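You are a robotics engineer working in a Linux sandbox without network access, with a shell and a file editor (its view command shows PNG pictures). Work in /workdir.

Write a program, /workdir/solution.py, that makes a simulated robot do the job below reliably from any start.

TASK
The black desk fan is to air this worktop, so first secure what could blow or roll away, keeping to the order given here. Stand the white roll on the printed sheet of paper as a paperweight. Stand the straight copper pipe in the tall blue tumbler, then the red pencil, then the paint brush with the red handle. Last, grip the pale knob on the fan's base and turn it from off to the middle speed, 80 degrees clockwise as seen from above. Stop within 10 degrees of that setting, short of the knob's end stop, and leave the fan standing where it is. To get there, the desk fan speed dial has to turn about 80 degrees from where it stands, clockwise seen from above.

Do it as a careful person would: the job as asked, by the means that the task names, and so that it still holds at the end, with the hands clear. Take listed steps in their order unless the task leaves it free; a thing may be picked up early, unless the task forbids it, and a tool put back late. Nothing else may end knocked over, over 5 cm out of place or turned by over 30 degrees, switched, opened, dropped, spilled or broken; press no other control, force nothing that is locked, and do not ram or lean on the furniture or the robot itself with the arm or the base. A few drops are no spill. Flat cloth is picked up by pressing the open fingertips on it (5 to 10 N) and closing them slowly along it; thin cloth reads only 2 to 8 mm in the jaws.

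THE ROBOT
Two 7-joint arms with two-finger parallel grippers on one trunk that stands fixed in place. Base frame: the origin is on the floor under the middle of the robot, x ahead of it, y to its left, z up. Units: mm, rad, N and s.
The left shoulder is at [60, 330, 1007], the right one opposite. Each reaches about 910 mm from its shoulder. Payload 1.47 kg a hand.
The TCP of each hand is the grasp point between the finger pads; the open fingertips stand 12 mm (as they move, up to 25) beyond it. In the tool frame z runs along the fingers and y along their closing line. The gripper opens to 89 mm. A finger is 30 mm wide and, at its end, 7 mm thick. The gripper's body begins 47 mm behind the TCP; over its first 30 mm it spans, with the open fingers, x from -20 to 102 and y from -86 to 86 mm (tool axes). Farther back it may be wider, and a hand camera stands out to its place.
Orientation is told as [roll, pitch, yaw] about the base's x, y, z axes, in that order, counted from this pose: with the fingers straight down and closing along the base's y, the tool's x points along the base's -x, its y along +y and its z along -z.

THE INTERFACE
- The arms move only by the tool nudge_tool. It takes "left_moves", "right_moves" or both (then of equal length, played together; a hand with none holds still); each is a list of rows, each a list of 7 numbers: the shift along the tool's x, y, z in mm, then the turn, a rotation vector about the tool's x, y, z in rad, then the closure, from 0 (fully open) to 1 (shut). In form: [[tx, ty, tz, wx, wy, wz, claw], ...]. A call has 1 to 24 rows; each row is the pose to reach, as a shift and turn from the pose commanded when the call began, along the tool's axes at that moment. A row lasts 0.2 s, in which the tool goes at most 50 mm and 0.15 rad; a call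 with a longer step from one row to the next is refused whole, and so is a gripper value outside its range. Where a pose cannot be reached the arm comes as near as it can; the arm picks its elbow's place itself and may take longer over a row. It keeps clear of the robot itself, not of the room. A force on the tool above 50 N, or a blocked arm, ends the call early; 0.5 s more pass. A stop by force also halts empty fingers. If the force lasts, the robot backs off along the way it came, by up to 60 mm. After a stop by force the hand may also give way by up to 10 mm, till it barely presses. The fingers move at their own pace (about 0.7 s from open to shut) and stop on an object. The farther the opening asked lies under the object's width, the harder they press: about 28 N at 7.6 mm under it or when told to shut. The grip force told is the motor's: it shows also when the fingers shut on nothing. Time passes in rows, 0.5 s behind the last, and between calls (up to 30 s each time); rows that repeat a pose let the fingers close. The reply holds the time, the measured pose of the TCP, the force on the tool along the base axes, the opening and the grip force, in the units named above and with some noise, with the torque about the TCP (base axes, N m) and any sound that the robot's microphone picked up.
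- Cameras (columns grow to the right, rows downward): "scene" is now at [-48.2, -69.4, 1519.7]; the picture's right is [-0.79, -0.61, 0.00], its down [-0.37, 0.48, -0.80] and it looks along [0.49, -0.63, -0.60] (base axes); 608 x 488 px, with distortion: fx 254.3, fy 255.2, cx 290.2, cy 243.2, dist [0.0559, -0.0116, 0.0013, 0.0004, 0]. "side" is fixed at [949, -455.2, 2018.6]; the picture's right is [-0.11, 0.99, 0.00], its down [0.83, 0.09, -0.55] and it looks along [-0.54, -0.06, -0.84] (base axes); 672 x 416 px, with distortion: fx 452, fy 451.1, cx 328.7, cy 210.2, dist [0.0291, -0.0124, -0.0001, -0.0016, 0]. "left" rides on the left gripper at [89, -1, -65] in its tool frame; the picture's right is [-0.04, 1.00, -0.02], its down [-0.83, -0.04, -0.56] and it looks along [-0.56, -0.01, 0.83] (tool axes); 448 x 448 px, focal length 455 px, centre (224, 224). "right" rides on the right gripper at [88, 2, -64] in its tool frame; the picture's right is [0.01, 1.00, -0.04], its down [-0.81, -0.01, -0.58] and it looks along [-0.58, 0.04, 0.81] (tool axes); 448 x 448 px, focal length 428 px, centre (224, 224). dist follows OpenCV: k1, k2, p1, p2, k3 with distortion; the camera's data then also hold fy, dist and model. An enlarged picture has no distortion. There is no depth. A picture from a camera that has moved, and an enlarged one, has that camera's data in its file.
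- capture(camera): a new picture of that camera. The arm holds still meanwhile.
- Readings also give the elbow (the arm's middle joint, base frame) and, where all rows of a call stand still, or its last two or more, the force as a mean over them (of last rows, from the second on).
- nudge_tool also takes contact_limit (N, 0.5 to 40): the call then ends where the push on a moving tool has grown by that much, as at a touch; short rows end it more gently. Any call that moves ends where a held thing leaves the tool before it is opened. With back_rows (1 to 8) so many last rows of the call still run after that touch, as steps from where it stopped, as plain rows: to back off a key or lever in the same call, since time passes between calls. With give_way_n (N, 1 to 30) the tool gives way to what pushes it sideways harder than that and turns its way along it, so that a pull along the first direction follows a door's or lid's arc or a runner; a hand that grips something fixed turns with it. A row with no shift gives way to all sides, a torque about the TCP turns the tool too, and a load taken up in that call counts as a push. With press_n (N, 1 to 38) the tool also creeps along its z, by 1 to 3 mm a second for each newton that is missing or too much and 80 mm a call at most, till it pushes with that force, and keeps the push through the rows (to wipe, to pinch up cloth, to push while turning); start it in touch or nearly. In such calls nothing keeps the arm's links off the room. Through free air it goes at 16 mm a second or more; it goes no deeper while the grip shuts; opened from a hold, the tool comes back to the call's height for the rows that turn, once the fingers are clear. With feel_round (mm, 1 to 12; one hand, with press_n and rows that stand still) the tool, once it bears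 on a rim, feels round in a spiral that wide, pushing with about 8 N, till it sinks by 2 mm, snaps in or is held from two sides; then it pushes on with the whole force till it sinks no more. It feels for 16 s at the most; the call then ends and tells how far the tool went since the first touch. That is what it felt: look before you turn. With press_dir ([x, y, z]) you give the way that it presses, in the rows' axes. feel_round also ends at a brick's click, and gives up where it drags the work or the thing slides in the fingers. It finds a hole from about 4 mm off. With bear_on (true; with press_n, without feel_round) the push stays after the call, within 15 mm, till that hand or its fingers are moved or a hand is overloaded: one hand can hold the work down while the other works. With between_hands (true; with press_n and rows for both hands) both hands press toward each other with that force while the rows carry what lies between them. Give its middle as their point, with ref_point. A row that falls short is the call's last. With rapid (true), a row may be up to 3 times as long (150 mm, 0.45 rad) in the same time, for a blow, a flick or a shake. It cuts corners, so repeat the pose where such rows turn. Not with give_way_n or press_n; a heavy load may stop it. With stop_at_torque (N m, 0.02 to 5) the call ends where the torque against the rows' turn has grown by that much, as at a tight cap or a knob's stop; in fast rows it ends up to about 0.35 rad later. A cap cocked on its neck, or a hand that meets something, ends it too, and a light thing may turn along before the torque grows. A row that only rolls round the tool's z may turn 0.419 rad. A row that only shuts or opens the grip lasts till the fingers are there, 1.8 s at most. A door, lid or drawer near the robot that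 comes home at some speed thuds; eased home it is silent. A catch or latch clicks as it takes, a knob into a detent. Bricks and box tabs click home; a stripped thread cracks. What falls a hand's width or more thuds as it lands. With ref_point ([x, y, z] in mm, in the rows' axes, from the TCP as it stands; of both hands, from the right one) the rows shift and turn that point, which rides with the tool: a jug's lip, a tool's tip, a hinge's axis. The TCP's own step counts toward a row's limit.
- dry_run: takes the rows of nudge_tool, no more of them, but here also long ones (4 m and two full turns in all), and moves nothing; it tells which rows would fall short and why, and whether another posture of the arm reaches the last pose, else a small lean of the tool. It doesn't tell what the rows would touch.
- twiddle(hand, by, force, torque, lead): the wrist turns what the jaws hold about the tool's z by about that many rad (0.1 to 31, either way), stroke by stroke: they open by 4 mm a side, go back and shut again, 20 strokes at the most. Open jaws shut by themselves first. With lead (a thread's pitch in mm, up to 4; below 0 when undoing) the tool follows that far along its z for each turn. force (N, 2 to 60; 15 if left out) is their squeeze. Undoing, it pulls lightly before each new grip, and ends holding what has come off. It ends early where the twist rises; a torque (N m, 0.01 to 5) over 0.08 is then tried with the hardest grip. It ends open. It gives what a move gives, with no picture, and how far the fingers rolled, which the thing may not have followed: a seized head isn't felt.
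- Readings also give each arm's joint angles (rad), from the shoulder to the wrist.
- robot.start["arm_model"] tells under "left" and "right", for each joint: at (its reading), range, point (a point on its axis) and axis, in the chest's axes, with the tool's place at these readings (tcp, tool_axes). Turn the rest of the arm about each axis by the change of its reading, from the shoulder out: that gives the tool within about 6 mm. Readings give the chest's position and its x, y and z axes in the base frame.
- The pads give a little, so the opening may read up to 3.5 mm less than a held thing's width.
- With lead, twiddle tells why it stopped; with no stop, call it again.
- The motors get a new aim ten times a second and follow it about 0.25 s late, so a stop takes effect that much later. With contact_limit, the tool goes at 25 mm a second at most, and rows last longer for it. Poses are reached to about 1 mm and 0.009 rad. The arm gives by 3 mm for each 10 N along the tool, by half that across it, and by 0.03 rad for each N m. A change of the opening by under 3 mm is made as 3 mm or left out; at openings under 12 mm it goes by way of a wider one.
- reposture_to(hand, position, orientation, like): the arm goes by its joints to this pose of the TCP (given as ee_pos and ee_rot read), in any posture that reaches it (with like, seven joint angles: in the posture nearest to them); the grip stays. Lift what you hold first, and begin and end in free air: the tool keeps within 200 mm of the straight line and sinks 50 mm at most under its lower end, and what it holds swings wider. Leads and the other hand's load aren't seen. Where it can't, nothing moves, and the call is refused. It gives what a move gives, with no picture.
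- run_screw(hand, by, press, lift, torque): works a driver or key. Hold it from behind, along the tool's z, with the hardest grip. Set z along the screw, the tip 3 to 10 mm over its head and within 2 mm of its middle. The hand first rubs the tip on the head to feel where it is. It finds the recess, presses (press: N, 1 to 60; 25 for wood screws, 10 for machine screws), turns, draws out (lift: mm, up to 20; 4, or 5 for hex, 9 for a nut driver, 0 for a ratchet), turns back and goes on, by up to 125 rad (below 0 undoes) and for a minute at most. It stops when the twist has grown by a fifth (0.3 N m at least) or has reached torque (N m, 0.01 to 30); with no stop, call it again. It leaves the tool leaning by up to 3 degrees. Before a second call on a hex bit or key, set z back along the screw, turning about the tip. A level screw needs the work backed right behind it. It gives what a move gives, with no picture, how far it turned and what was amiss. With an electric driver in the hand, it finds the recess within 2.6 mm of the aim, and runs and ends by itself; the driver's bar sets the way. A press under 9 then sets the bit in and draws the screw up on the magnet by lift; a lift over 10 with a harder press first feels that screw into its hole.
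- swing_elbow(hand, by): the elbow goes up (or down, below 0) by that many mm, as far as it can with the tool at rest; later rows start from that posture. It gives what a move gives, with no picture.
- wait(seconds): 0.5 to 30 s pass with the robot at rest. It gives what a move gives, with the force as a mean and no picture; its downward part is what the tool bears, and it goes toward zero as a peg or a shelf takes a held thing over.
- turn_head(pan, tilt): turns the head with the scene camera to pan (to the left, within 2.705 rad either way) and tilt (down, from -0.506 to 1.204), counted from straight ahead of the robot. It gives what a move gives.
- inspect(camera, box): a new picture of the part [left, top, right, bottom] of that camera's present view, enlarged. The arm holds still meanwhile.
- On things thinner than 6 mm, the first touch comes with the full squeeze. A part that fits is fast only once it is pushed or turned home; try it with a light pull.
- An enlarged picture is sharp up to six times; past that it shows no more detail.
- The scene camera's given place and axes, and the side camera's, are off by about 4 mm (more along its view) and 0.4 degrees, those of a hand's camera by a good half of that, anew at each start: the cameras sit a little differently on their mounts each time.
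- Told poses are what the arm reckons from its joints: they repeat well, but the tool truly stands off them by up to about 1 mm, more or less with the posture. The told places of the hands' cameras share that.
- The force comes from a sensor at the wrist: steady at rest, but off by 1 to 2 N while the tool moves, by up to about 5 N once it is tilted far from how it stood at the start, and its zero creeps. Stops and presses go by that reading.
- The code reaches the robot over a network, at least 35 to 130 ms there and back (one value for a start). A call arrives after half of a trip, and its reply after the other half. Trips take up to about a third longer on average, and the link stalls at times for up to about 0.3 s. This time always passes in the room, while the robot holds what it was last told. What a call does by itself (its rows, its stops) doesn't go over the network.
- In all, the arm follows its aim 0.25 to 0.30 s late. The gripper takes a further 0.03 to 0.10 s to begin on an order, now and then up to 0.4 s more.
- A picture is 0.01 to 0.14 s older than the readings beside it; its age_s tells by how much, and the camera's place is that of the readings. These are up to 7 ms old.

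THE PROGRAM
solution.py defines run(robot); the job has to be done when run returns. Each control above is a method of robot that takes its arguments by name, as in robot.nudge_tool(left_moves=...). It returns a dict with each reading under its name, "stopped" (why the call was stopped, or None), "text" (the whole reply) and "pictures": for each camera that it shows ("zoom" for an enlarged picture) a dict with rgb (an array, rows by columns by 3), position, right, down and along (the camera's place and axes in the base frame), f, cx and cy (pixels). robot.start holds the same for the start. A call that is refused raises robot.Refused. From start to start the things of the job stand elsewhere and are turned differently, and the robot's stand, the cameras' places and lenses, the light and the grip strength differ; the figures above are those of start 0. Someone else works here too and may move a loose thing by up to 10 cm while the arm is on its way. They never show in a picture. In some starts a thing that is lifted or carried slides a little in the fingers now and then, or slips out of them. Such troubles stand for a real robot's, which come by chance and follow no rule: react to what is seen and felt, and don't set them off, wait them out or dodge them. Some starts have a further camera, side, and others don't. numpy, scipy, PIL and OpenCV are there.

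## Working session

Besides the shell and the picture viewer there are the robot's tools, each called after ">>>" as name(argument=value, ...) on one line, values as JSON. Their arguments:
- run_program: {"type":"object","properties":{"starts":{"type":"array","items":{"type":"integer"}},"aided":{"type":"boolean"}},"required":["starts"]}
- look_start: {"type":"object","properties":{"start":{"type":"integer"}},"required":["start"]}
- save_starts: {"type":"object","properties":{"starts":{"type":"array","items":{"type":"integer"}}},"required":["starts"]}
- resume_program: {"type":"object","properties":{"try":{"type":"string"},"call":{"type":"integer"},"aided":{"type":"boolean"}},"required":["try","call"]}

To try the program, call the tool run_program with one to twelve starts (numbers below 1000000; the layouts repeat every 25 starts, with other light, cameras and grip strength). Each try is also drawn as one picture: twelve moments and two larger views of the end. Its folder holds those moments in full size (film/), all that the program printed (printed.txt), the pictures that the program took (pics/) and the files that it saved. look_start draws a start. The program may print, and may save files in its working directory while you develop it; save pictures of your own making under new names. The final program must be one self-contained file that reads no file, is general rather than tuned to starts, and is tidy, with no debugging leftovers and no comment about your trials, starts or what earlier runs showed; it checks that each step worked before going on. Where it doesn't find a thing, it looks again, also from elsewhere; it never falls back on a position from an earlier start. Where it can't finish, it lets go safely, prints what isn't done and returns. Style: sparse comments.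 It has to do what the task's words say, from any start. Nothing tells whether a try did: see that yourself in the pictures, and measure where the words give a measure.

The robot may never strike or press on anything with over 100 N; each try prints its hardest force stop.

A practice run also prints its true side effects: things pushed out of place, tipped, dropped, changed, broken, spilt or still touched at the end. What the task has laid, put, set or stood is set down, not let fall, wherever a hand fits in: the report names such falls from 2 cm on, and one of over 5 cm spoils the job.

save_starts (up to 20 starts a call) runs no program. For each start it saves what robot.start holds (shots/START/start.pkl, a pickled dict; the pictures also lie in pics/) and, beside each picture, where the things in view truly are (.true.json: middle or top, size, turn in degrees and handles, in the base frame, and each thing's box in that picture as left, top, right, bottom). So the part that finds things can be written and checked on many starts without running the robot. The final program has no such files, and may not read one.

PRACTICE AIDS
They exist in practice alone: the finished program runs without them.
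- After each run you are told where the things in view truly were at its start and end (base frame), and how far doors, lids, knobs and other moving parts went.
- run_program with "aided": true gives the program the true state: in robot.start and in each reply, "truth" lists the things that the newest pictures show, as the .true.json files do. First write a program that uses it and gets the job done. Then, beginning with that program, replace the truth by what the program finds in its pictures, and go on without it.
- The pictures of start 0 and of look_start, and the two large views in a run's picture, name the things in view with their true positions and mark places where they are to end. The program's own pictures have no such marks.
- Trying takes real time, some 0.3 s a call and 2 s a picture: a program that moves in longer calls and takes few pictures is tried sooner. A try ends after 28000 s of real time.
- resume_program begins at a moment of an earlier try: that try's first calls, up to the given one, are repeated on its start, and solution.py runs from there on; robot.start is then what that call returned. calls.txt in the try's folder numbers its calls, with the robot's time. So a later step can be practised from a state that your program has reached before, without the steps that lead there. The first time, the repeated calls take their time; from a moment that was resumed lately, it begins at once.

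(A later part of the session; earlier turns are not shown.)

```bash
cd /workdir && ls && ls runs | tail -20 && wc -l src/*.py && cat dev/build.sh
```

```text
__pycache__
dev
pics
runs
shots
solution.py
src
start0
009_start4
010_start101
010_start102
010_start103
010_start105
010_start106
010_start108
010_start110
010_start111
010_start112
010_start114
010_start116
010_start120
011_start110
012_start110
013_start110
014_start103
015_start201
016_start208
016_start213
  126 src/a_geometry.py
  107 src/b_body.py
  155 src/c_world.py
  344 src/d_motion.py
   29 src/e_stereo.py
  257 src/f_vision.py
  213 src/g_plan.py
  153 src/h_look.py
  236 src/i_job.py
 1620 total
#!/bin/bash
cd /workdir; out=${OUT:-solution.py}; : > $out; first=1
for f in src/*.py "$@"; do [ $first = 1 ] || printf '\n\n' >> $out; first=0; cat $f >> $out; done
cp $out dev/sol.py 2>/dev/null; python3 -m py_compile $out
```

```bash
cd /workdir && cat src/i_job.py
```

```text
# ---------------------------------------------------------------- handling things

KNOB_TURN = rad(80)
KNOB_TORQUE = 0.8
TRIES = 6


def grasp(pick, thing):
    arm, grip = pick.arm, pick.grip
    goal, hover = pick_way(grip.on(thing.pose))[:2]
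    arm.go(pick.posture, opening_for(thing, grip.skew))
    if shown_share(arm.picture(), thing) < 0.7:
        raise Trouble(f"the {thing.name} is no longer where it was seen")
    arm.move(hover)
    with arm.leaving_by(hover):
        if thing.name in RODS:
            # Open fingers are shorter, so they touch down lower than they close.
            shorter = lowest_corner(goal[:3, :3], arm.gap) - lowest_corner(goal[:3, :3], grip.width)
            over = arm.lower(shifted(goal, -shorter * UP), 5)
            if over > 4:
                raise Trouble(f"a finger met something at the {thing.name}")
            arm.move(shifted(goal, (max(over, -2) + 1) * UP))
        elif arm.feel(goal):
            raise Trouble(f"a finger met the {thing.name}")
        arm.jaws(0)
        if abs(arm.gap - grip.width) > 0.25 * grip.width + 4:
            arm.jaws(opening_for(thing, grip.skew))
            raise Trouble(f"the jaws did not close on the {thing.name} as they should")
        arm.load = replace(arm.world.things.pop(thing.name), pose=np.linalg.inv(grip.pose))
    arm.check_load()


def set_down(arm, places, extras=0.0):
    opening = opening_for(arm.load)
    ways = [placing_way(place @ np.linalg.inv(arm.load.pose)) for place in places]
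    *way_out, goal, hover = ways[arm.body.approach({arm: ways}, opening, extras=extras)[1]]
    with arm.leaving_by(hover, way_out[0]):
        arm.lower(goal, 7)
        arm.check_load()
        arm.jaws(opening)
        arm.forget_load()


def take(body, name):
    """Pick the thing up with a grip that gets it to its goal, putting it down in between where need be."""
    for _ in range(3):
        thing = find(body, name)
        pick = plan_pick(body, thing)
        grasp(pick, thing)
        if pick.relay is None:
            return pick
        set_down(pick.arm, [pick.relay] * 4)
    raise Trouble(f"no grip on the {name} gets it to its place")


def free_hands(body):
    """Put down what a hand still holds."""
    for arm in body.arms:
        if arm.load:
            arm.jaws(0)
            if arm.gap < EMPTY_GAP:
                arm.forget_load()
            else:
                set_down(arm, spare_places(body, arm.load))


def crowding(spot, taken):
    return sum(8 * max(0, 1 - norm((spot - other)[:2]) / 24) for other in taken)


def insert(pick, taken):
    """Lower the held rod into the tumbler, beside the spots that are taken, and let it go; returns its spot."""
    arm, rod, tumbler = pick.arm, pick.arm.load, pick.arm.world.things["tumbler"]
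    seats = [seat_for(arm, rod, pick.grip, offset) for offset in seat_offsets(rod, tumbler)]
    taken = taken + [np.zeros(3)] * (rod.name != "brush")

    def cost(seat, yaw):
        return FALL_COST * seat.end[2] + crowding(turn(UP * yaw) @ seat.end, taken)

    options = list(product(seats, rad(range(0, 360, 20))))
    ways = [seat_way(seat, tumbler, yaw) for seat, yaw in options]
    yaw = options[arm.body.approach({arm: ways}, release_gap(rod), ["tumbler"], [cost(*option) for option in options])[1]][1]
    for attempt in range(7):
        seat = min(seats, key=lambda seat: cost(seat, yaw))
        way = seat_way(seat, tumbler, yaw)
        taken.append(turn(UP * yaw) @ seat.end)
        arm.feel(*way[-2::-1])
        short = arm.pose[2, 3] - way[0][2, 3]
        with arm.leaving_by(*[pose for pose in way if pose[2, 3] > arm.pose[2, 3]]):
            arm.check_load()
            if seat.end[2] + short > tumbler.size[2] - 25:
                raise Trouble(f"the {rod.name} met the tumbler's rim")
            if short < 12 + 8 * attempt and seat.end[2] + short < highest_release(rod, tumbler):
                if shown_share(arm.picture(), tumbler) < 0.25:
                    raise Trouble("the tumbler is no longer where it was seen")
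                arm.jaws(release_gap(rod))
                arm.load = None
                if rod.size[0] > tumbler.size[2]:
                    size = [tumbler.size[0] + 15, tumbler.size[1] + 15, rod.size[0] + 15]
                    arm.world.things["contents"] = Thing("contents", tumbler.pose, np.array(size))
                return taken[-1]
    raise Trouble(f"the {rod.name} does not go down into the tumbler")


def approach_knob(body, angle, opening):
    """Bring a hand before the knob for the longest part of the turn that it can manage."""
    for part in (angle, angle / 2, angle / 3):
        ways = knob_ways(body.world.things["knob"], part)
        with suppress(NoWay):
            arm, k = body.approach(dict.fromkeys(body.arms, ways), opening, ["knob"])
            return arm, ways[k][-2], part
    raise Trouble("no arm can turn the knob")


def stroke(body, angle):
    """Grip the knob and turn it clockwise by at most the angle; returns how far the hand turned."""
    knob = body.world.things["knob"]
    opening = knob.size[0] + 20
    arm, grip, part = approach_knob(body, angle, opening)
    try:
        if arm.feel(grip):
            raise Trouble("a finger met the fan")
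        arm.jaws(0)
        if abs(arm.gap - knob.size[0]) > 7:
            raise Trouble("the jaws did not close on the knob")
        start = arm.pose
        arc = [turned_about(start, knob.foot, -UP * step) for step in np.linspace(0, part, int(abs(part) / 0.065) + 2)[1:]]
        arm.follow(arc, stop_at_torque=KNOB_TORQUE, contact_limit=15)
        return -turn_vector(arm.pose[:3, :3] @ start[:3, :3].T)[2]
    finally:
        arm.jaws(opening)
        arm.line(off_knob(arm.pose), pace=15)


# ---------------------------------------------------------------- the job

class Job:
    def __init__(self, robot):
        self.body = Body(robot)
        self.world = self.body.world
        self.before = {}
        self.spots = {}
        self.knob_off = None

    def get_ready(self):
        if self.world.level is None:
            for arm in self.body.arms:
                arm.rise()
        survey(self.body)
        feel_level(self.body)

    def weigh_sheet_down(self):
        find(self.body, "sheet")
        arm = take(self.body, "roll").arm
        set_down(arm, *sheet_places(self.world, arm.load))
        roll, sheet = find(self.body, "roll"), find(self.body, "sheet")
        off_middle = np.abs(apply(np.linalg.inv(sheet.pose), roll.foot))
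        if not roll.upright or (off_middle > (sheet.size - roll.size) / 2)[:2].any():
            raise Trouble("the roll does not stand on the sheet")

    def look_inside(self):
        pictures = []
        tumbler = find(self.body, "tumbler", pictures)
        return mouth_view(max(pictures, key=lambda picture: unit(picture.eye - tumbler.foot)[2]), tumbler)

    def stand_in_tumbler(self, name):
        view = self.look_inside()
        before = self.before.setdefault(name, view)
        try:
            pick = take(self.body, name)
        except Missing:
            if name in self.spots or differ(before, view):
                return
            raise
        self.spots[name] = insert(pick, list(self.spots.values()))
        if not differ(before, self.look_inside()):
            raise Trouble(f"the {name} does not show in the tumbler")

    def ridge_bearing(self):
        """Look at the knob from several sides till two views agree."""
        pictures, knobs = [], []
        for _ in range(5):
            knob = find(self.body, "knob", pictures)
            for other in knobs:
                apart = wrapped(other.yaw - knob.yaw, np.pi)
                if abs(apart) < rad(4) and norm(other.foot - knob.foot) < 10:
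                    fan = replace(self.world.things["fan"], size=np.full(3, knob.size[0] / KNOB_SHARE))
                    fan = fan.at([*(knob.foot + other.foot)[:2] / 2, self.world.level], fan.yaw)
                    self.world.things.update(fan=fan, knob=knob_of(fan))
                    return knob.yaw + apart / 2
            knobs.append(knob)
        raise Trouble("the knob's setting cannot be read")

    def set_knob(self):
        for _ in range(4):
            ridge = self.ridge_bearing()
            self.knob_off = ridge if self.knob_off is None else self.knob_off
            left = wrapped(ridge - self.knob_off + KNOB_TURN - rad(20), np.pi) + rad(20)
            if abs(left) < rad(5):
                return
            for _ in range(5):
                if abs(left) > rad(2):
                    left -= stroke(self.body, left)
        raise Trouble("the knob does not stay at the middle speed")

    def persist(self, step):
        for tries_left in reversed(range(TRIES)):
            try:
                free_hands(self.body)
                return step()
            except Trouble as trouble:
                if isinstance(trouble, Missing) or not tries_left:
                    raise

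    def withdraw(self):
        with suppress(Trouble):
            free_hands(self.body)
        for arm in self.body.arms:
            with suppress(Trouble):
                arm.park()

    def run(self):
        steps = [("find the worktop", self.get_ready), ("stand the roll on the sheet", self.weigh_sheet_down),
                 *[(f"stand the {name} in the tumbler", partial(self.stand_in_tumbler, name)) for name in RODS],
                 ("turn the knob to the middle speed", self.set_knob)]
        try:
            while steps:
                self.persist(steps[0][1])
                steps.pop(0)
        except Trouble as trouble:
            print(f"Stopped because {trouble}. Not done: {', '.join(title for title, _ in steps)}.")
        self.withdraw()


def run(robot):
    Job(robot).run()
```

```bash
cd /workdir && cat src/a_geometry.py src/b_body.py src/c_world.py
```

```text
"""Weigh the sheet down, stand pipe, pencil and brush in the tumbler, then set the fan's knob.

Lengths are in mm, angles in rad; poses are 4 x 4 matrices in the base frame.
"""
from contextlib import contextmanager, suppress
from dataclasses import dataclass, replace
from functools import partial
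from itertools import product

import cv2
import numpy as np
from scipy import ndimage
from scipy.optimize import least_squares
from scipy.spatial.transform import Rotation

SIDES = ("left", "right")
FULL_GAP = 89.0
UP = np.array([0.0, 0.0, 1.0])
FINGERS_DOWN = np.diag([-1.0, 1.0, -1.0])
rad = np.radians


class Trouble(Exception):
    """A step did not work out."""


class NoWay(Trouble):
    """An arm cannot get where it should."""


class Missing(Trouble):
    """A thing was not found."""


class Refusal(Trouble):
    """The robot refused a call."""


# ---------------------------------------------------------------- geometry

def norm(v):
    return np.linalg.norm(v, axis=-1)


def unit(v):
    v = np.asarray(v, float)
    return v / np.maximum(norm(v), 1e-12)[..., None]


def turn(vector):
    return Rotation.from_rotvec(vector).as_matrix()


def turn_vector(matrix):
    return Rotation.from_matrix(matrix).as_rotvec()


def heading(angle):
    return np.stack([np.cos(angle), np.sin(angle), np.zeros_like(angle, float)], -1)


def bearing(v):
    return np.arctan2(v[..., 1], v[..., 0])


def wrapped(angle, period=2 * np.pi):
    return (angle + period / 2) % period - period / 2


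def pose_of(position, axes=np.eye(3)):
    pose = np.eye(4)
    pose[:3, :3], pose[:3, 3] = axes, position
    return pose


def apply(pose, points):
    return np.asarray(points, float) @ pose[:3, :3].T + pose[:3, 3]


def shifted(pose, by):
    return pose_of(by) @ pose


def turned_about(pose, point, vector):
    axes = turn(vector)
    return pose_of(point - axes @ point, axes) @ pose


def between(a, b, steps):
    """The poses that follow a on the straight way to b."""
    twist = turn_vector(b[:3, :3] @ a[:3, :3].T)
    return [pose_of(a[:3, 3] + (b[:3, 3] - a[:3, 3]) * k, turn(twist * k) @ a[:3, :3])
            for k in np.arange(1, steps + 1) / steps]


def tool_axes(azimuth, tilt, camera_up=False):
    """The fingers lean by tilt from straight down toward azimuth and close on a level line."""
    axes = turn(UP * azimuth) @ turn([0, -tilt, 0]) @ FINGERS_DOWN
    return axes @ np.diag([-1.0, -1.0, 1.0]) if camera_up else axes


def camera_pose(eye, target, roll=0.0):
    along = unit(target - eye)
    right = unit(np.cross(along, UP))
    return pose_of(eye, np.c_[right, np.cross(along, right), along] @ turn(UP * roll))


def roll_pitch_yaw(axes):
    turned = axes @ FINGERS_DOWN
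    yaw = bearing(turned[:, 0])
    rest = turn(-UP * yaw) @ turned
    return [float(np.arctan2(-rest[1, 2], rest[1, 1])), float(np.arctan2(-rest[2, 0], rest[0, 0])), float(yaw)]


def knuckle_angle(gap):
    return np.arcsin((gap / 2 - 9) / 55)


def tip_length(gap):
    """How far the fingertips stand beyond the TCP."""
    return 55 * np.cos(knuckle_angle(gap)) - 30


def box_distance(*outside):
    """Signed distance to a box, from how far a point lies outside it along each axis."""
    return np.sqrt(sum(np.maximum(d, 0) ** 2 for d in outside)) + np.minimum(np.maximum.reduce(outside), 0)
# ---------------------------------------------------------------- the robot's body

# Balls (link, x, y, z, radius) round the upright right arm, from its shoulder; the left is its mirror image.
ARM_BALLS = np.array([
    [0, 0, 0, -160, 58], [0, 0, 0, -80, 56], [0, 0, 0, 0, 62],
    [1, 0, 80, 0, 58], [1, 0, 82, 60, 56], [1, 0, 75, 115, 56], [1, 0, 0, 110, 56], [1, 0, 0, 170, 52],
    [2, 10, 0, 225, 52], [2, 52, 25, 293, 54], [2, 52, -25, 293, 52],
    [3, 52, -75, 293, 52], [3, 15, -80, 338, 48], [3, -25, -70, 385, 52], [3, -25, 0, 385, 52], [3, -25, 0, 440, 48],
    [4, -25, 0, 490, 48], [4, -25, -45, 540, 42], [4, -25, -68, 590, 40], [4, -25, -62, 635, 45],
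    [5, -25, 20, 635, 49], [5, -25, -20, 635, 45], [5, -65, 0, 630, 48], [5, -101, 0, 628, 48], [5, -101, 0, 675, 44],
], float)
TRUNK_BALLS = np.array([[-105, 0, z, 50] for z in range(800, 1450, 70)] + [[-105, 0, 1540, 135]], float)
FINGER_BALLS = 16


def hand_balls(gap, camera):
    """Balls (x, y, z, radius) round the hand in the tool frame; those of the fingers come last."""
    half, tip, angle = gap / 2, tip_length(gap), knuckle_angle(gap) + 0.455
    middle = [[0, 0, -170, 44], [-40, 0, -114, 22], [-40, 0, -97, 22], [60, 0, -112, 14],
              [*apply(camera, [0, 0, -16]), 21]]
    paired = [[0, 45, -168, 14], [0, 12, -140, 40], [0, 22, -105, 36], [0, 28, -72, 29],
              [0, 35 + 47 * np.sin(angle), -91 + 47 * np.cos(angle), 12],
              [0, half + 26, tip - 63, 12], [0, half + 11, tip - 48, 11],
              [0, half + 7, tip - 32, 9], [0, half + 7, tip - 18, 9]]
    paired += [[x, half + 3.5, tip - back, 4] for x in (-12, 12) for back in (4, 20, 37)]
    return np.array(middle + [[x, s * y, z, r] for x, y, z, r in paired for s in (-1, 1)])


def ball_gaps(a, a_radii, b, b_radii):
    """For each posture, the least gap between two sets of balls."""
    squares = (a ** 2).sum(-1)[..., None] + (b ** 2).sum(-1)[..., None, :] - 2 * a @ np.swapaxes(b, -1, -2)
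    return (np.sqrt(np.maximum(squares, 0)) - a_radii[:, None] - b_radii).min((-1, -2))


class Chain:
    """The kinematics of one arm, for many postures at once."""

    def __init__(self, start, side):
        model = start["arm_model"][side]
        chest = pose_of(start["chest position"], np.array(start["chest axes"]).T)
        self.low, self.high = np.array(model["range"]).T
        self.points = apply(chest, model["point"])
        self.axes = unit(np.array(model["axis"]) @ chest[:3, :3].T)
        upright = self.links(-np.array([model["at"]]))[0]
        self.tool = upright[6] @ chest @ pose_of(model["tcp"], turn(turn_vector(np.array(model["tool_axes"]).T)))
        self.points = np.array([apply(link, p) for link, p in zip(upright, self.points)])
        self.axes = np.array([link[:3, :3] @ a for link, a in zip(upright, self.axes)])
        self.shoulder = self.points[1]
        self.sense = np.sign(self.axes[0, 2])

    def links(self, q):
        links = np.zeros((len(q), 7, 4, 4))
        axes = turn((q[:, :, None] * self.axes).reshape(-1, 3)).reshape(-1, 7, 3, 3)
        links[..., :3, :3], links[..., 3, 3] = axes, 1
        links[..., :3, 3] = self.points - (axes @ self.points[:, :, None])[..., 0]
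        for j in range(1, 7):
            links[:, j] = links[:, j - 1] @ links[:, j]
        return links

    def pose(self, q):
        poses = self.links(np.atleast_2d(q))[:, 6] @ self.tool
        return poses[0] if np.ndim(q) == 1 else poses

    def balls(self, q, on_tool):
        links = self.links(q)
        upright = np.r_[ARM_BALLS[:, 1:4] * [1, self.sense, 1] + self.shoulder, apply(self.tool, on_tool[:, :3])]
        owner = np.r_[ARM_BALLS[:, 0], np.full(len(on_tool), 6)]
        parts = [upright[owner == j] @ links[:, j, :3, :3].transpose(0, 2, 1) + links[:, j, None, :3, 3]
                 for j in range(7)]
        return np.concatenate(parts, 1), np.r_[ARM_BALLS[:, 4], on_tool[:, 3]]

    def step(self, q, goals):
        links = self.links(q)
        tool = links[:, 6] @ self.tool
        axes = (links[..., :3, :3] @ self.axes[:, :, None])[..., 0]
        points = (links[..., :3, :3] @ self.points[:, :, None])[..., 0] + links[..., :3, 3]
        rates = np.concatenate([np.cross(axes, tool[:, None, :3, 3] - points) / 300, axes], 2)
        miss = np.c_[(goals[:, :3, 3] - tool[:, :3, 3]) / 300,
                     turn_vector(goals[:, :3, :3] @ tool[:, :3, :3].transpose(0, 2, 1))]
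        change = (rates @ np.linalg.solve(rates.transpose(0, 2, 1) @ rates + 4e-4 * np.eye(6), miss[..., None]))[..., 0]
        change /= np.maximum(1, np.abs(change).max(1, keepdims=True) / 0.5)
        return np.clip(q + change, self.low + 0.04, self.high - 0.04), norm(miss) * 300

    def solve(self, q, goals, rounds=30):
        """Postures near q that reach the goals, and which of them do."""
        q, miss = np.array(q, float), np.full(len(q), np.inf)
        goals = np.broadcast_to(goals, (len(q), 4, 4))
        for _ in range(rounds):
            todo = miss > 0.3
            if not todo.any():
                break
            q[todo], miss[todo] = self.step(q[todo], goals[todo])
        return q, miss < 1.0

    def guesses(self, goals, rng):
        """Random elbow-up postures that face the goals."""
        wrist = goals[:, :3, 3] - 240 * goals[:, :3, 2] - self.shoulder
        q = rng.uniform([-0.5, 0, -0.9, 0.9, -2.8, -0.8, -2.8], [0.5, 1.1, 0.9, 1.9, 2.8, 1.6, 2.8], (len(goals), 7))
        cramped = norm(wrist[:, :2]) < 250
        q[cramped, :4] = rng.uniform([-2.5, -1.2, -2.5, 1.8], [2.5, 1.6, 2.5, 2.9], (cramped.sum(), 4))
        q[:, 0] = wrapped(q[:, 0] + self.sense * bearing(wrist))
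        return q

    def strain(self, q):
        """A cost for nearing a joint's limit or full stretch."""
        spare = np.minimum(q - self.low, self.high - q)
        return (np.maximum(0, 1 - spare / 0.35) ** 2).sum(-1) * 2 + np.maximum(0, 1 - (q[..., 3] - 0.5) / 0.35) ** 2
# ---------------------------------------------------------------- what is known of the worktop

ROUND = ("roll", "tumbler")
RODS = ("pipe", "pencil", "brush")
USUAL_SIZE = {"roll": [71, 71, 96], "sheet": [208, 147, 0.5], "tumbler": [73, 73, 180],
              "pipe": [120, 14, 14], "pencil": [126, 13, 7], "brush": [220, 51, 17]}
TUMBLER_WALL = 3.5
KNOB_SHARE = 0.081


@dataclass
class Thing:
    """Its frame lies on the worktop under its middle, x along its length. The fan's lies under the knob."""
    name: str
    pose: np.ndarray
    size: np.ndarray

    @property
    def foot(self):
        return self.pose[:3, 3]

    @property
    def middle(self):
        return apply(self.pose, [0, 0, self.size[2] / 2])

    @property
    def yaw(self):
        return bearing(self.pose[:3, 0])

    @property
    def upright(self):
        return self.pose[2, 2] > 0.9

    def at(self, foot, yaw):
        return replace(self, pose=pose_of(foot, turn(UP * yaw)))

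    def corners(self):
        if self.name in ROUND:
            ring = heading(np.linspace(0, 2 * np.pi, 40, endpoint=False)) / 2
        else:
            ring = np.array([[-1, -1, 0], [1, -1, 0], [1, 1, 0], [-1, 1, 0]]) / 2
        return apply(self.pose, np.r_[ring, ring + UP] * self.size)

    def balls(self):
        length, width, height = self.size
        if self.name in ROUND:
            centres = [[x * width / 5, y * width / 5, z * height] for x, y, z in product((-1, 1), (-1, 1), (0.25, 0.5, 0.8))]
            radii = np.full(len(centres), height / 4)
        else:
            radii = np.linspace(width / 2, height * 0.7, 8)
            centres = [[x, 0, height / 2] for x in np.linspace(radii[0] / 2 - length / 2, length / 2 - 6, 8)]
        return np.c_[apply(self.pose, centres), radii]

    def distance(self, points):
        x, y, z = np.moveaxis((points - self.foot) @ self.pose[:3, :3], -1, 0)
        length, width, height = self.size
        if self.name == "fan":
            return fan_distance(x / height, y / height, z / height) * height
        if self.name == "knob":
            return box_distance(np.hypot(x, y) - 1.1 * width, z - height)
        if self.name == "tumbler":
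            return box_distance(np.abs(np.hypot(x, y) - (width - TUMBLER_WALL) / 2) - TUMBLER_WALL / 2, z - height)
        if self.name == "roll":
            return box_distance(np.hypot(x, y) - width / 2, np.abs(z - height / 2) - height / 2)
        return box_distance(np.abs(x) - length / 2, np.abs(y) - width / 2, z - height)


def fan_distance(x, y, z):
    """Distance to base, column, motor and guard in units of the fan's height; the fan faces along x."""
    off_axis = np.hypot(y, z - 0.665)
    return np.minimum.reduce([
        box_distance(np.hypot(x + 0.16, y) - 0.26, z - 0.04),
        box_distance(np.hypot(x + 0.15, y) - 0.055, z - 0.6),
        box_distance(off_axis - 0.15, np.abs(x + 0.3) - 0.15),
        box_distance(off_axis - 0.335, np.abs(x + 0.07) - 0.02),
        box_distance(off_axis - 0.215, np.abs(x + 0.07)) - 0.11])


def knob_of(fan):
    """The knob's frame lies on its pedestal, x along its ridge."""
    width = KNOB_SHARE * fan.size[2]
    return Thing("knob", shifted(fan.pose, 1.13 * width * UP), width * np.array([1, 1, 0.81]))


class Worktop:
    """A grid over the worktop: its extent, where it is bare, and the other things that stand on it."""
    CELL = 10.0

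    def __init__(self, level, points, plain):
        self.origin = np.r_[points[:, :2].min(0) - 150, level]
        cells = np.round(self.cells(points)).astype(int)
        shape, flat = tuple(cells.max(0)[:2] + 15), np.abs(points[:, 2] - level) < 30

        def count(chosen):
            return np.bincount(np.ravel_multi_index(cells[chosen, :2].T, shape), minlength=np.prod(shape)).reshape(shape)

        heights = np.zeros(shape)
        np.maximum.at(heights, tuple(cells[:, :2].T), points[:, 2] - level)
        heights = ndimage.grey_opening(heights, 3)
        self.heights = heights * (heights > 50)
        self.seen = ndimage.binary_opening(ndimage.binary_closing(count(flat) > 0), iterations=2)
        self.littered = count(flat & ~plain) > 0.3 * count(flat)
        extent = ndimage.binary_fill_holes(ndimage.binary_closing(self.seen | (self.heights > 0), iterations=6))
        self.inland = (ndimage.distance_transform_edt(extent) - ndimage.distance_transform_edt(~extent)) * self.CELL
        self.points = np.dstack([*np.indices(shape), np.zeros(shape)]) * self.CELL + self.origin
        self.free = self.bare = None
        self.discount([])

    def cells(self, points):
        return (points - self.origin) / self.CELL

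    def discount(self, things):
        """Take out what belongs to things that have a model of their own."""
        for thing in things:
            self.littered[thing.distance(self.points) < 25] = False
            if thing.name == "fan":
                self.heights[thing.distance(self.points + self.heights[..., None] * UP) < 60] = 0
            elif thing.name in ROUND:
                self.heights[(thing.distance(self.points) < 35) & (self.heights < thing.size[2] + 50)] = 0
        empty = (np.arange(50) * self.CELL > self.heights[..., None]) | (self.heights[..., None] == 0)
        self.free = (ndimage.distance_transform_edt(empty) - 0.5) * self.CELL
        self.bare = ndimage.distance_transform_edt(self.seen & ~self.littered & (self.heights == 0)) * self.CELL

    def sample(self, grid, points, beyond=0.0):
        cells = np.moveaxis(self.cells(np.atleast_2d(points)), -1, 0)[:grid.ndim]
        return ndimage.map_coordinates(grid, cells, float, order=1, cval=beyond).reshape(points.shape[:-1])


class World:
    def __init__(self, shoulders):
        self.shoulders = shoulders
        self.level = None
        self.things = {}
        self.leads = {}
        self.worktop = None

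    def reach(self, points):
        return np.minimum(*[norm(points - shoulder) for shoulder in self.shoulders])

    def inland(self, points):
        """How far each point lies within the worktop's edge."""
        return self.worktop.sample(self.worktop.inland, points, -500.0)

    def distance(self, points, skip=()):
        distances = [thing.distance(points) for name, thing in self.things.items() if name not in (*skip, "sheet")]
        return np.minimum.reduce(distances + [self.worktop.sample(self.worktop.free, points, 500.0)])

    def spare(self, points, skip=()):
        """How much bare worktop there is round each point."""
        distances = [thing.distance(points) for name, thing in self.things.items() if name not in skip]
        return np.minimum.reduce(distances + [self.worktop.sample(self.worktop.bare, points)])

    def spots(self, radius, skip=()):
        points = self.worktop.points.reshape(-1, 3) * [1, 1, 0] + self.level * UP
        return points[self.spare(points, skip) > radius]
```

```bash
cd /workdir && cat src/d_motion.py src/e_stereo.py
```

```text
# ---------------------------------------------------------------- moving an arm

PARKED = np.array([0, -0.35, 0, 0.6, 0, 1.2, 0])
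JOINT_WEIGHTS = np.array([1, 1, 0.7, 0.7, 0.4, 0.4, 0.2])
TRAVEL_ROOM = 25.0
UNSEEN_TOP = 1440.0
TOUCH = 4.0
EMPTY_GAP = 4.0


class Picture:
    def __init__(self, data):
        self.rgb, self.f = np.asarray(data["rgb"], np.uint8), data["f"]
        self.eye = np.asarray(data["position"], float)
        self.axes = turn(turn_vector(np.c_[data["right"], data["down"], data["along"]]))
        self.lens = np.array([[self.f, 0, data["cx"] - 0.5], [0, self.f, data["cy"] - 0.5], [0, 0, 1]])
        self.shape = self.rgb.shape[:2]
        self.hidden = np.zeros(self.shape, np.uint8)
        self.grey = None

    def pixels(self):
        return np.indices(self.shape)[::-1].reshape(2, -1).T

    def depth(self, points):
        return (points - self.eye) @ self.axes[:, 2]

    def project(self, points):
        seen = (points - self.eye) @ self.axes @ self.lens.T
        return seen[..., :2] / np.maximum(seen[..., 2:], 1)

    def shows(self, points, border=0):
        pixels = self.project(points)
        inside = (pixels >= border) & (pixels < np.array(self.shape[::-1]) - 1 - border)
        return inside.all(-1) & (self.depth(points) > 20)

    def rays(self, pixels):
        return np.c_[pixels, np.ones(len(pixels))] @ np.linalg.inv(self.lens).T @ self.axes.T

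    def on_level(self, pixels, level):
        rays = self.rays(pixels)
        return self.eye + rays * (level - self.eye[2]) / np.minimum(rays[:, 2:], -1e-3)

    def cover(self, points):
        """The mask of the points' convex hull."""
        hull = cv2.convexHull(np.round(self.project(points) * 8).astype(np.int32))
        return cv2.fillConvexPoly(np.zeros(self.shape, np.uint8), hull, 1, shift=3)

    def hide(self, centres, radii):
        shell = unit([d for d in product((-1, 0, 1), repeat=3) if any(d)])
        for centre, radius in zip(centres, radii):
            if self.depth(centre) > radius + 25:
                self.hidden |= self.cover(centre + shell * radius * 1.15)

    def balance(self, world):
        """Take the worktop's grey from this picture, if enough of it shows."""
        pixels = self.pixels()[::37]
        points = self.on_level(pixels, world.level)
        between_ = self.eye + np.linspace(0.3, 1, 12)[:, None, None] * (points - self.eye)
        bare = (world.spare(points) > 5) & (world.distance(between_).min(0) > 10) & (self.hidden.ravel()[::37] == 0)
        if bare.mean() > 0.06:
            self.grey = np.median(self.rgb.reshape(-1, 3)[::37][bare], 0).astype(np.float32) + 0.1
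        return bare.mean() > 0.06


class Body:
    def __init__(self, robot):
        self.robot, self.readings, self.rng = robot, dict(robot.start), np.random.default_rng(0)
        chains = [Chain(robot.start, side) for side in SIDES]
        self.world = World([chain.shoulder for chain in chains])
        self.arms = [Arm(self, side, chain) for side, chain in zip(SIDES, chains)]

    def call(self, control, **arguments):
        try:
            reply = getattr(self.robot, control)(**arguments)
        except self.robot.Refused as refusal:
            raise Refusal(f"{control} was refused: {refusal}") from None
        self.readings.update(reply)
        return reply

    def approach(self, ways, gap, skip=(), extras=0.0):
        """Bring an arm to the last pose of the cheapest of the ways listed for it; returns the arm and the way's index."""
        options = []
        for arm, own in ways.items():
            costs, postures = arm.track(own, gap, skip)
            options += [(cost, arm, k, postures[k]) for k, cost in enumerate(costs + extras) if np.isfinite(cost)]
        for _, arm, k, posture in sorted(options, key=lambda option: option[0])[:9:4]:
            with suppress(NoWay):
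                arm.go(posture, gap)
                return arm, k
        raise NoWay("no arm gets there")


class Arm:
    def __init__(self, body, side, chain):
        self.body, self.world, self.rng, self.side, self.chain = body, body.world, body.rng, side, chain
        picture = Picture(body.readings["pictures"][side])
        self.camera = np.linalg.inv(self.pose) @ pose_of(picture.eye, picture.axes)
        self.frame = picture.shape
        self.mount_error = None
        self.grey = np.full(3, 85, np.float32)
        self.closure = 0.0
        self.load = None

    def reading(self, name):
        return np.array(self.body.readings[f"{self.side}_{name}"], float)

    @property
    def q(self):
        return self.reading("joint angles")

    @property
    def gap(self):
        return float(self.reading("finger_gap"))

    @property
    def pose(self):
        axes = Rotation.from_euler("xyz", self.reading("ee_rot")).as_matrix() @ FINGERS_DOWN
        return pose_of(self.reading("ee_pos"), axes)

    @property
    def other(self):
        return next(arm for arm in self.body.arms if arm is not self)

    def balls(self, q=None):
        centres, radii = self.chain.balls(np.atleast_2d(self.q if q is None else q), hand_balls(self.gap, self.camera))
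        return centres[0], radii

    def room(self, q, gap, load=None, skip=(), other_q=PARKED):
        """For each posture, the least clearance beyond the safety margins. The hand may touch the skipped things."""
        hand = hand_balls(gap, self.camera)
        centres, radii = self.chain.balls(q, hand if load is None else np.r_[hand, load.balls()])
        links, bare = len(ARM_BALLS), len(ARM_BALLS) + len(hand)
        margins = np.zeros(len(radii))
        margins[:links], margins[links:bare - FINGER_BALLS] = 14, 4
        if self.world.level is None:
            x, y, _ = self.chain.shoulder
            off_trunk = np.hypot(centres[..., 0] - x, np.maximum(np.abs(centres[..., 1]) - abs(y), 0))
            outer = (np.maximum(centres[..., 2] - UNSEEN_TOP, 270 - off_trunk) - radii - margins).min(1)
        else:
            over = (centres[..., 2] - self.world.level - radii - margins)[:, 7:bare].min(1) + 2
            distances = np.c_[self.world.distance(centres[:, :links]), self.world.distance(centres[:, links:], skip)]
            outer = np.minimum((distances - radii - margins)[:, 3:].min(1), over * 10)

        def gaps(a, b):
            return ball_gaps(centres[:, a], radii[a], centres[:, b], radii[b])

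        own = np.minimum(gaps(slice(18, None), slice(0, 8)), gaps(slice(links, None), slice(8, 17)))
        rest, rest_radii = self.other.balls(other_q)
        rest = ball_gaps(centres, radii, np.r_[rest, TRUNK_BALLS[:, :3]], np.r_[rest_radii, TRUNK_BALLS[:, 3]])
        return np.minimum.reduce([outer, 5 * (own - 5), rest - 15])

    def postures(self, goals, gap, load=None, skip=(), tries=10):
        """Clear postures for a list of tool poses: the index of the pose, the posture and its clearance."""
        goals = np.reshape(goals, (-1, 4, 4))
        wrists = goals[:, :3, 3] - 247 * goals[:, :3, 2]
        index = np.repeat(np.flatnonzero(norm(wrists - self.chain.shoulder) < 722), tries)
        if not len(index):
            return index, np.zeros((0, 7)), np.zeros(0)
        guesses = self.chain.guesses(goals[index], self.rng)
        guesses[::tries] = self.q
        q, reached = self.chain.solve(guesses, goals[index])
        room = np.full(len(q), -1.0)
        if reached.any():
            room[reached] = self.room(q[reached], gap, load, skip)
        return index[room >= 0], q[room >= 0], room[room >= 0]

    def track(self, ways, gap, skip=(), tries=10):
        """For each series of tool poses: its cost (inf if it can't be followed) and the posture at its last pose."""
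        ways = np.asarray(ways)
        costs, postures = np.full(len(ways), np.inf), np.zeros((len(ways), 7))
        index, q, room = self.postures(ways[:, 0], gap, None, skip, tries)
        strain = self.chain.strain(q)
        for k in range(1, ways.shape[1]):
            if not len(index):
                break
            onward, reached = self.chain.solve(q, ways[index, k], 8)
            stride = np.abs(onward - q).max(1)
            room = np.minimum(room, self.room(onward, gap, None, skip))
            strain = np.maximum(strain, self.chain.strain(onward) + 3 * stride ** 2)
            good = reached & (room >= 0) & (stride < 0.6)
            index, q, room, strain = index[good], onward[good], room[good], strain[good]
        efforts = strain + self.effort(q, room)
        for k in np.argsort(-efforts):
            costs[index[k]], postures[index[k]] = efforts[k], q[k]
        return costs, postures

    def route(self, goal):
        """Postures that lead to the goal on clear straight ways of the joints."""
        start = self.q

        def room(q):
            free = self.room(q, self.gap, self.load, other_q=None)
            if self.world.level is None:
                return free
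            low = np.array([[0, 0, 10, 30.0]]) if self.load is None else self.load.balls()
            centres, radii = self.chain.balls(q, np.r_[hand_balls(self.gap, self.camera), low])
            return np.minimum(free, (centres[..., 2] - radii)[:, 7:].min(1) - self.world.level)

        def length(a, b):
            return norm((a - b) * JOINT_WEIGHTS)

        ends = room(np.array([start, goal])) - 1.5

        def clear(a, b):
            q = np.linspace(a, b, int(np.abs(a - b).max() / 0.035) + 2)
            wanted = np.minimum(ends[0] + 15 * length(q, start), ends[1] + 15 * length(q, goal))
            return (room(q) >= np.minimum(wanted, TRAVEL_ROOM)).all()

        if clear(start, goal):
            return [goal]
        for spread in (0.15, 0.3, 0.6, 1.0):
            shares = self.rng.dirichlet([1, 1, 2 * spread], 300)
            vias = shares @ [start, goal, PARKED] + self.rng.normal(0, spread, (300, 7))
            vias = np.clip(vias, self.chain.low + 0.15, self.chain.high - 0.15)
            vias = vias[(room(vias) > TRAVEL_ROOM) & (vias[:, 3] > 0.55)]
            firsts, lasts = [], []
            for via in vias[np.argsort(length(vias, start) + length(vias, goal))][:90]:
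                leaves, arrives = clear(start, via), clear(via, goal)
                if leaves and arrives:
                    return [via, goal]
                firsts += [via] * int(leaves)
                lasts += [via] * int(arrives)
            for first, last in sorted(product(firsts[:12], lasts[:12]), key=lambda pair: length(*pair)):
                if clear(first, last):
                    return [first, last, goal]
        raise NoWay("no clear way for the arm")

    def swing(self, goal, splits=4):
        """Go straight by the joints, in legs that keep the tool near its chord."""
        poses = self.chain.pose(np.linspace(self.q, goal, 13))
        way = poses[:, :3, 3]
        bulge, sag = norm(way - np.linspace(way[0], way[-1], 13)).max(), way[[0, -1], 2].min() - way[:, 2].min()
        if bulge < 130 and sag < 30:
            with suppress(Refusal):
                reply = self.body.call("reposture_to", hand=self.side, position=way[-1].tolist(),
                                       orientation=roll_pitch_yaw(poses[-1, :3, :3]), like=goal.tolist())
                if reply["stopped"]:
                    raise Trouble(f"the arm was stopped: {reply['stopped']}")
                return
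        if not splits:
            raise NoWay("the arm finds no way")
        for leg in ((self.q + goal) / 2, goal):
            self.swing(leg, splits - 1)

    def travel(self, goal):
        for q in self.route(goal):
            self.swing(q)

    def park(self):
        if norm(self.pose[:3, 3] - self.chain.pose(PARKED)[:3, 3]) > 20:
            self.travel(PARKED)

    def go(self, goal, gap):
        self.other.park()
        if not self.load and abs(self.gap - gap) > 3:
            self.jaws(gap)
        self.travel(goal)

    def rise(self):
        """Draw the arm up over its shoulder before anything has been seen."""
        raised = PARKED.copy()
        raised[0], raised[6] = self.chain.sense * bearing(self.pose[:3, 3] - self.chain.shoulder), 0.8 * self.q[6]
        self.swing(raised)
        self.swing(PARKED)

    def follow(self, poses, **options):
        """Pass through the poses, one row each; tells why the arm stopped early."""
        for first in range(0, len(poses), 24):
            part = np.array(poses[first:first + 24])
            rows = [[*map(float, step[:3, 3]), *map(float, turn_vector(step[:3, :3])), self.closure]
                    for step in np.linalg.inv(self.pose) @ part]
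            stopped = self.body.call("nudge_tool", **{f"{self.side}_moves": rows}, **options)["stopped"]
            if stopped or norm(self.pose[:3, 3] - part[-1, :3, 3]) > 8:
                return stopped or "it fell short"
        return None

    def line(self, *goals, pace=25.0, **options):
        poses = [self.pose]
        for goal in goals:
            angle = norm(turn_vector(goal[:3, :3] @ poses[-1][:3, :3].T))
            poses += between(poses[-1], goal, int(max(norm((goal - poses[-1])[:3, 3]) / pace, angle / 0.1)) + 1)
        return self.follow(poses[1:], **options)

    def move(self, *goals, **options):
        stopped = self.line(*goals, **options)
        if stopped:
            raise Trouble(f"the hand was stopped: {stopped}")

    def feel(self, *goals, pace=5.0):
        """Move gently; tells why the arm stopped early, as at a touch."""
        return self.line(*goals, pace=pace, contact_limit=TOUCH)

    def lower(self, goal, doubt):
        """Sink till something is touched, slowly near the goal; tells how far over it the hand stopped."""
        if not self.feel(shifted(goal, doubt * UP)):
            self.feel(shifted(goal, -doubt * UP), pace=1.2)
        return self.pose[2, 3] - goal[2, 3]

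    @contextmanager
    def leaving_by(self, *poses):
        try:
            yield
        finally:
            self.line(*poses, pace=15)

    def jaws(self, gap):
        self.closure = float(np.clip(1 - gap / FULL_GAP, 0, 1))
        self.body.call("nudge_tool", **{f"{self.side}_moves": [[0, 0, 0, 0, 0, 0, self.closure]] * 3})

    def forget_load(self):
        """The load is gone from the hand: expect it on the worktop below."""
        thing, self.load = replace(self.load, pose=self.pose @ self.load.pose), None
        self.world.things[thing.name] = thing.at([*thing.middle[:2], self.world.level], thing.yaw)

    def check_load(self):
        if self.gap < EMPTY_GAP:
            raise Trouble(f"the {self.load.name} slipped out of the fingers")

    def picture(self, zoom=1):
        if zoom == 1:
            data = self.body.call("capture", camera=self.side)["pictures"][self.side]
        else:
            box = [int(size * (1 + sign / zoom) / 2) for sign in (-1, 1) for size in self.frame[::-1]]
            data = self.body.call("inspect", camera=self.side, box=box)["pictures"]["zoom"]
        picture = Picture(data)
        if self.mount_error is not None:
            picture.eye = picture.eye + picture.axes[:, :2] @ self.mount_error
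        for arm in self.body.arms:
            picture.hide(*arm.balls())
        picture.hide(TRUNK_BALLS[:, :3], TRUNK_BALLS[:, 3])
        for sign in (-1, 1):
            finger = product((-18, 18), sign * (self.gap / 2 + np.array([-1.5, 9])), tip_length(self.gap) + np.array([2.5, -40]))
            picture.hidden |= picture.cover(apply(self.pose, list(finger)))
        picture.grey = self.grey
        if self.world.worktop and picture.balance(self.world):
            self.grey = picture.grey
        return picture

    def aim(self, camera):
        """The tool pose that gives the hand's camera that pose."""
        return camera @ np.linalg.inv(self.camera)

    def effort(self, q, room):
        return 2 * (1 - np.minimum(room, 20) / 20) ** 2 + 0.15 * norm((q - self.q) * JOINT_WEIGHTS)
# ---------------------------------------------------------------- depth from pairs of pictures

def stereo_depth(a, b, nearest=190.0):
    """The depth of each pixel of a, or nan."""
    x = unit(b.eye - a.eye)
    y = unit(np.cross(a.axes[:, 2], x))
    axes, f = np.c_[x, y, np.cross(x, y)], a.f
    span = int(f * norm(b.eye - a.eye) / nearest) // 16 * 16 + 16
    rays = a.rays(a.pixels()) @ axes
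    flat = f * rays[:, :2] / rays[:, 2:]
    centre = [span, 0] - flat.min(0)
    lens = np.array([[f, 0, centre[0]], [0, f, centre[1]], [0, 0, 1]])
    size = tuple(int(v) + 2 for v in flat.max(0) + centre)
    pair = [cv2.warpPerspective(cv2.GaussianBlur(p.rgb, (0, 0), 0.7), lens @ axes.T @ p.axes @ np.linalg.inv(p.lens), size)
            for p in (a, b)]
    matcher = cv2.StereoSGBM_create(0, span, 5, P1=300, P2=2400, disp12MaxDiff=1, preFilterCap=63, uniquenessRatio=8,
                                    speckleWindowSize=40, speckleRange=1, mode=cv2.STEREO_SGBM_MODE_HH)
    columns, rows = np.round(flat + centre).astype(int).T
    disparity = matcher.compute(*pair)[rows, columns] / 16
    return f * norm(b.eye - a.eye) / np.where(disparity > 1, disparity, np.nan) / rays[:, 2]


def cloud_of(pictures):
    """The points on which both other pictures agree with the middle one, and their colours."""
    before, middle, after = pictures
    first, second = stereo_depth(middle, before), stereo_depth(middle, after)
    good = (np.abs(first - second) < 0.025 * first) & (middle.hidden.ravel() == 0)
    points = middle.eye + middle.rays(middle.pixels()) * (first + second)[:, None] / 2
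    return points[good], middle.rgb.reshape(-1, 3)[good]
```

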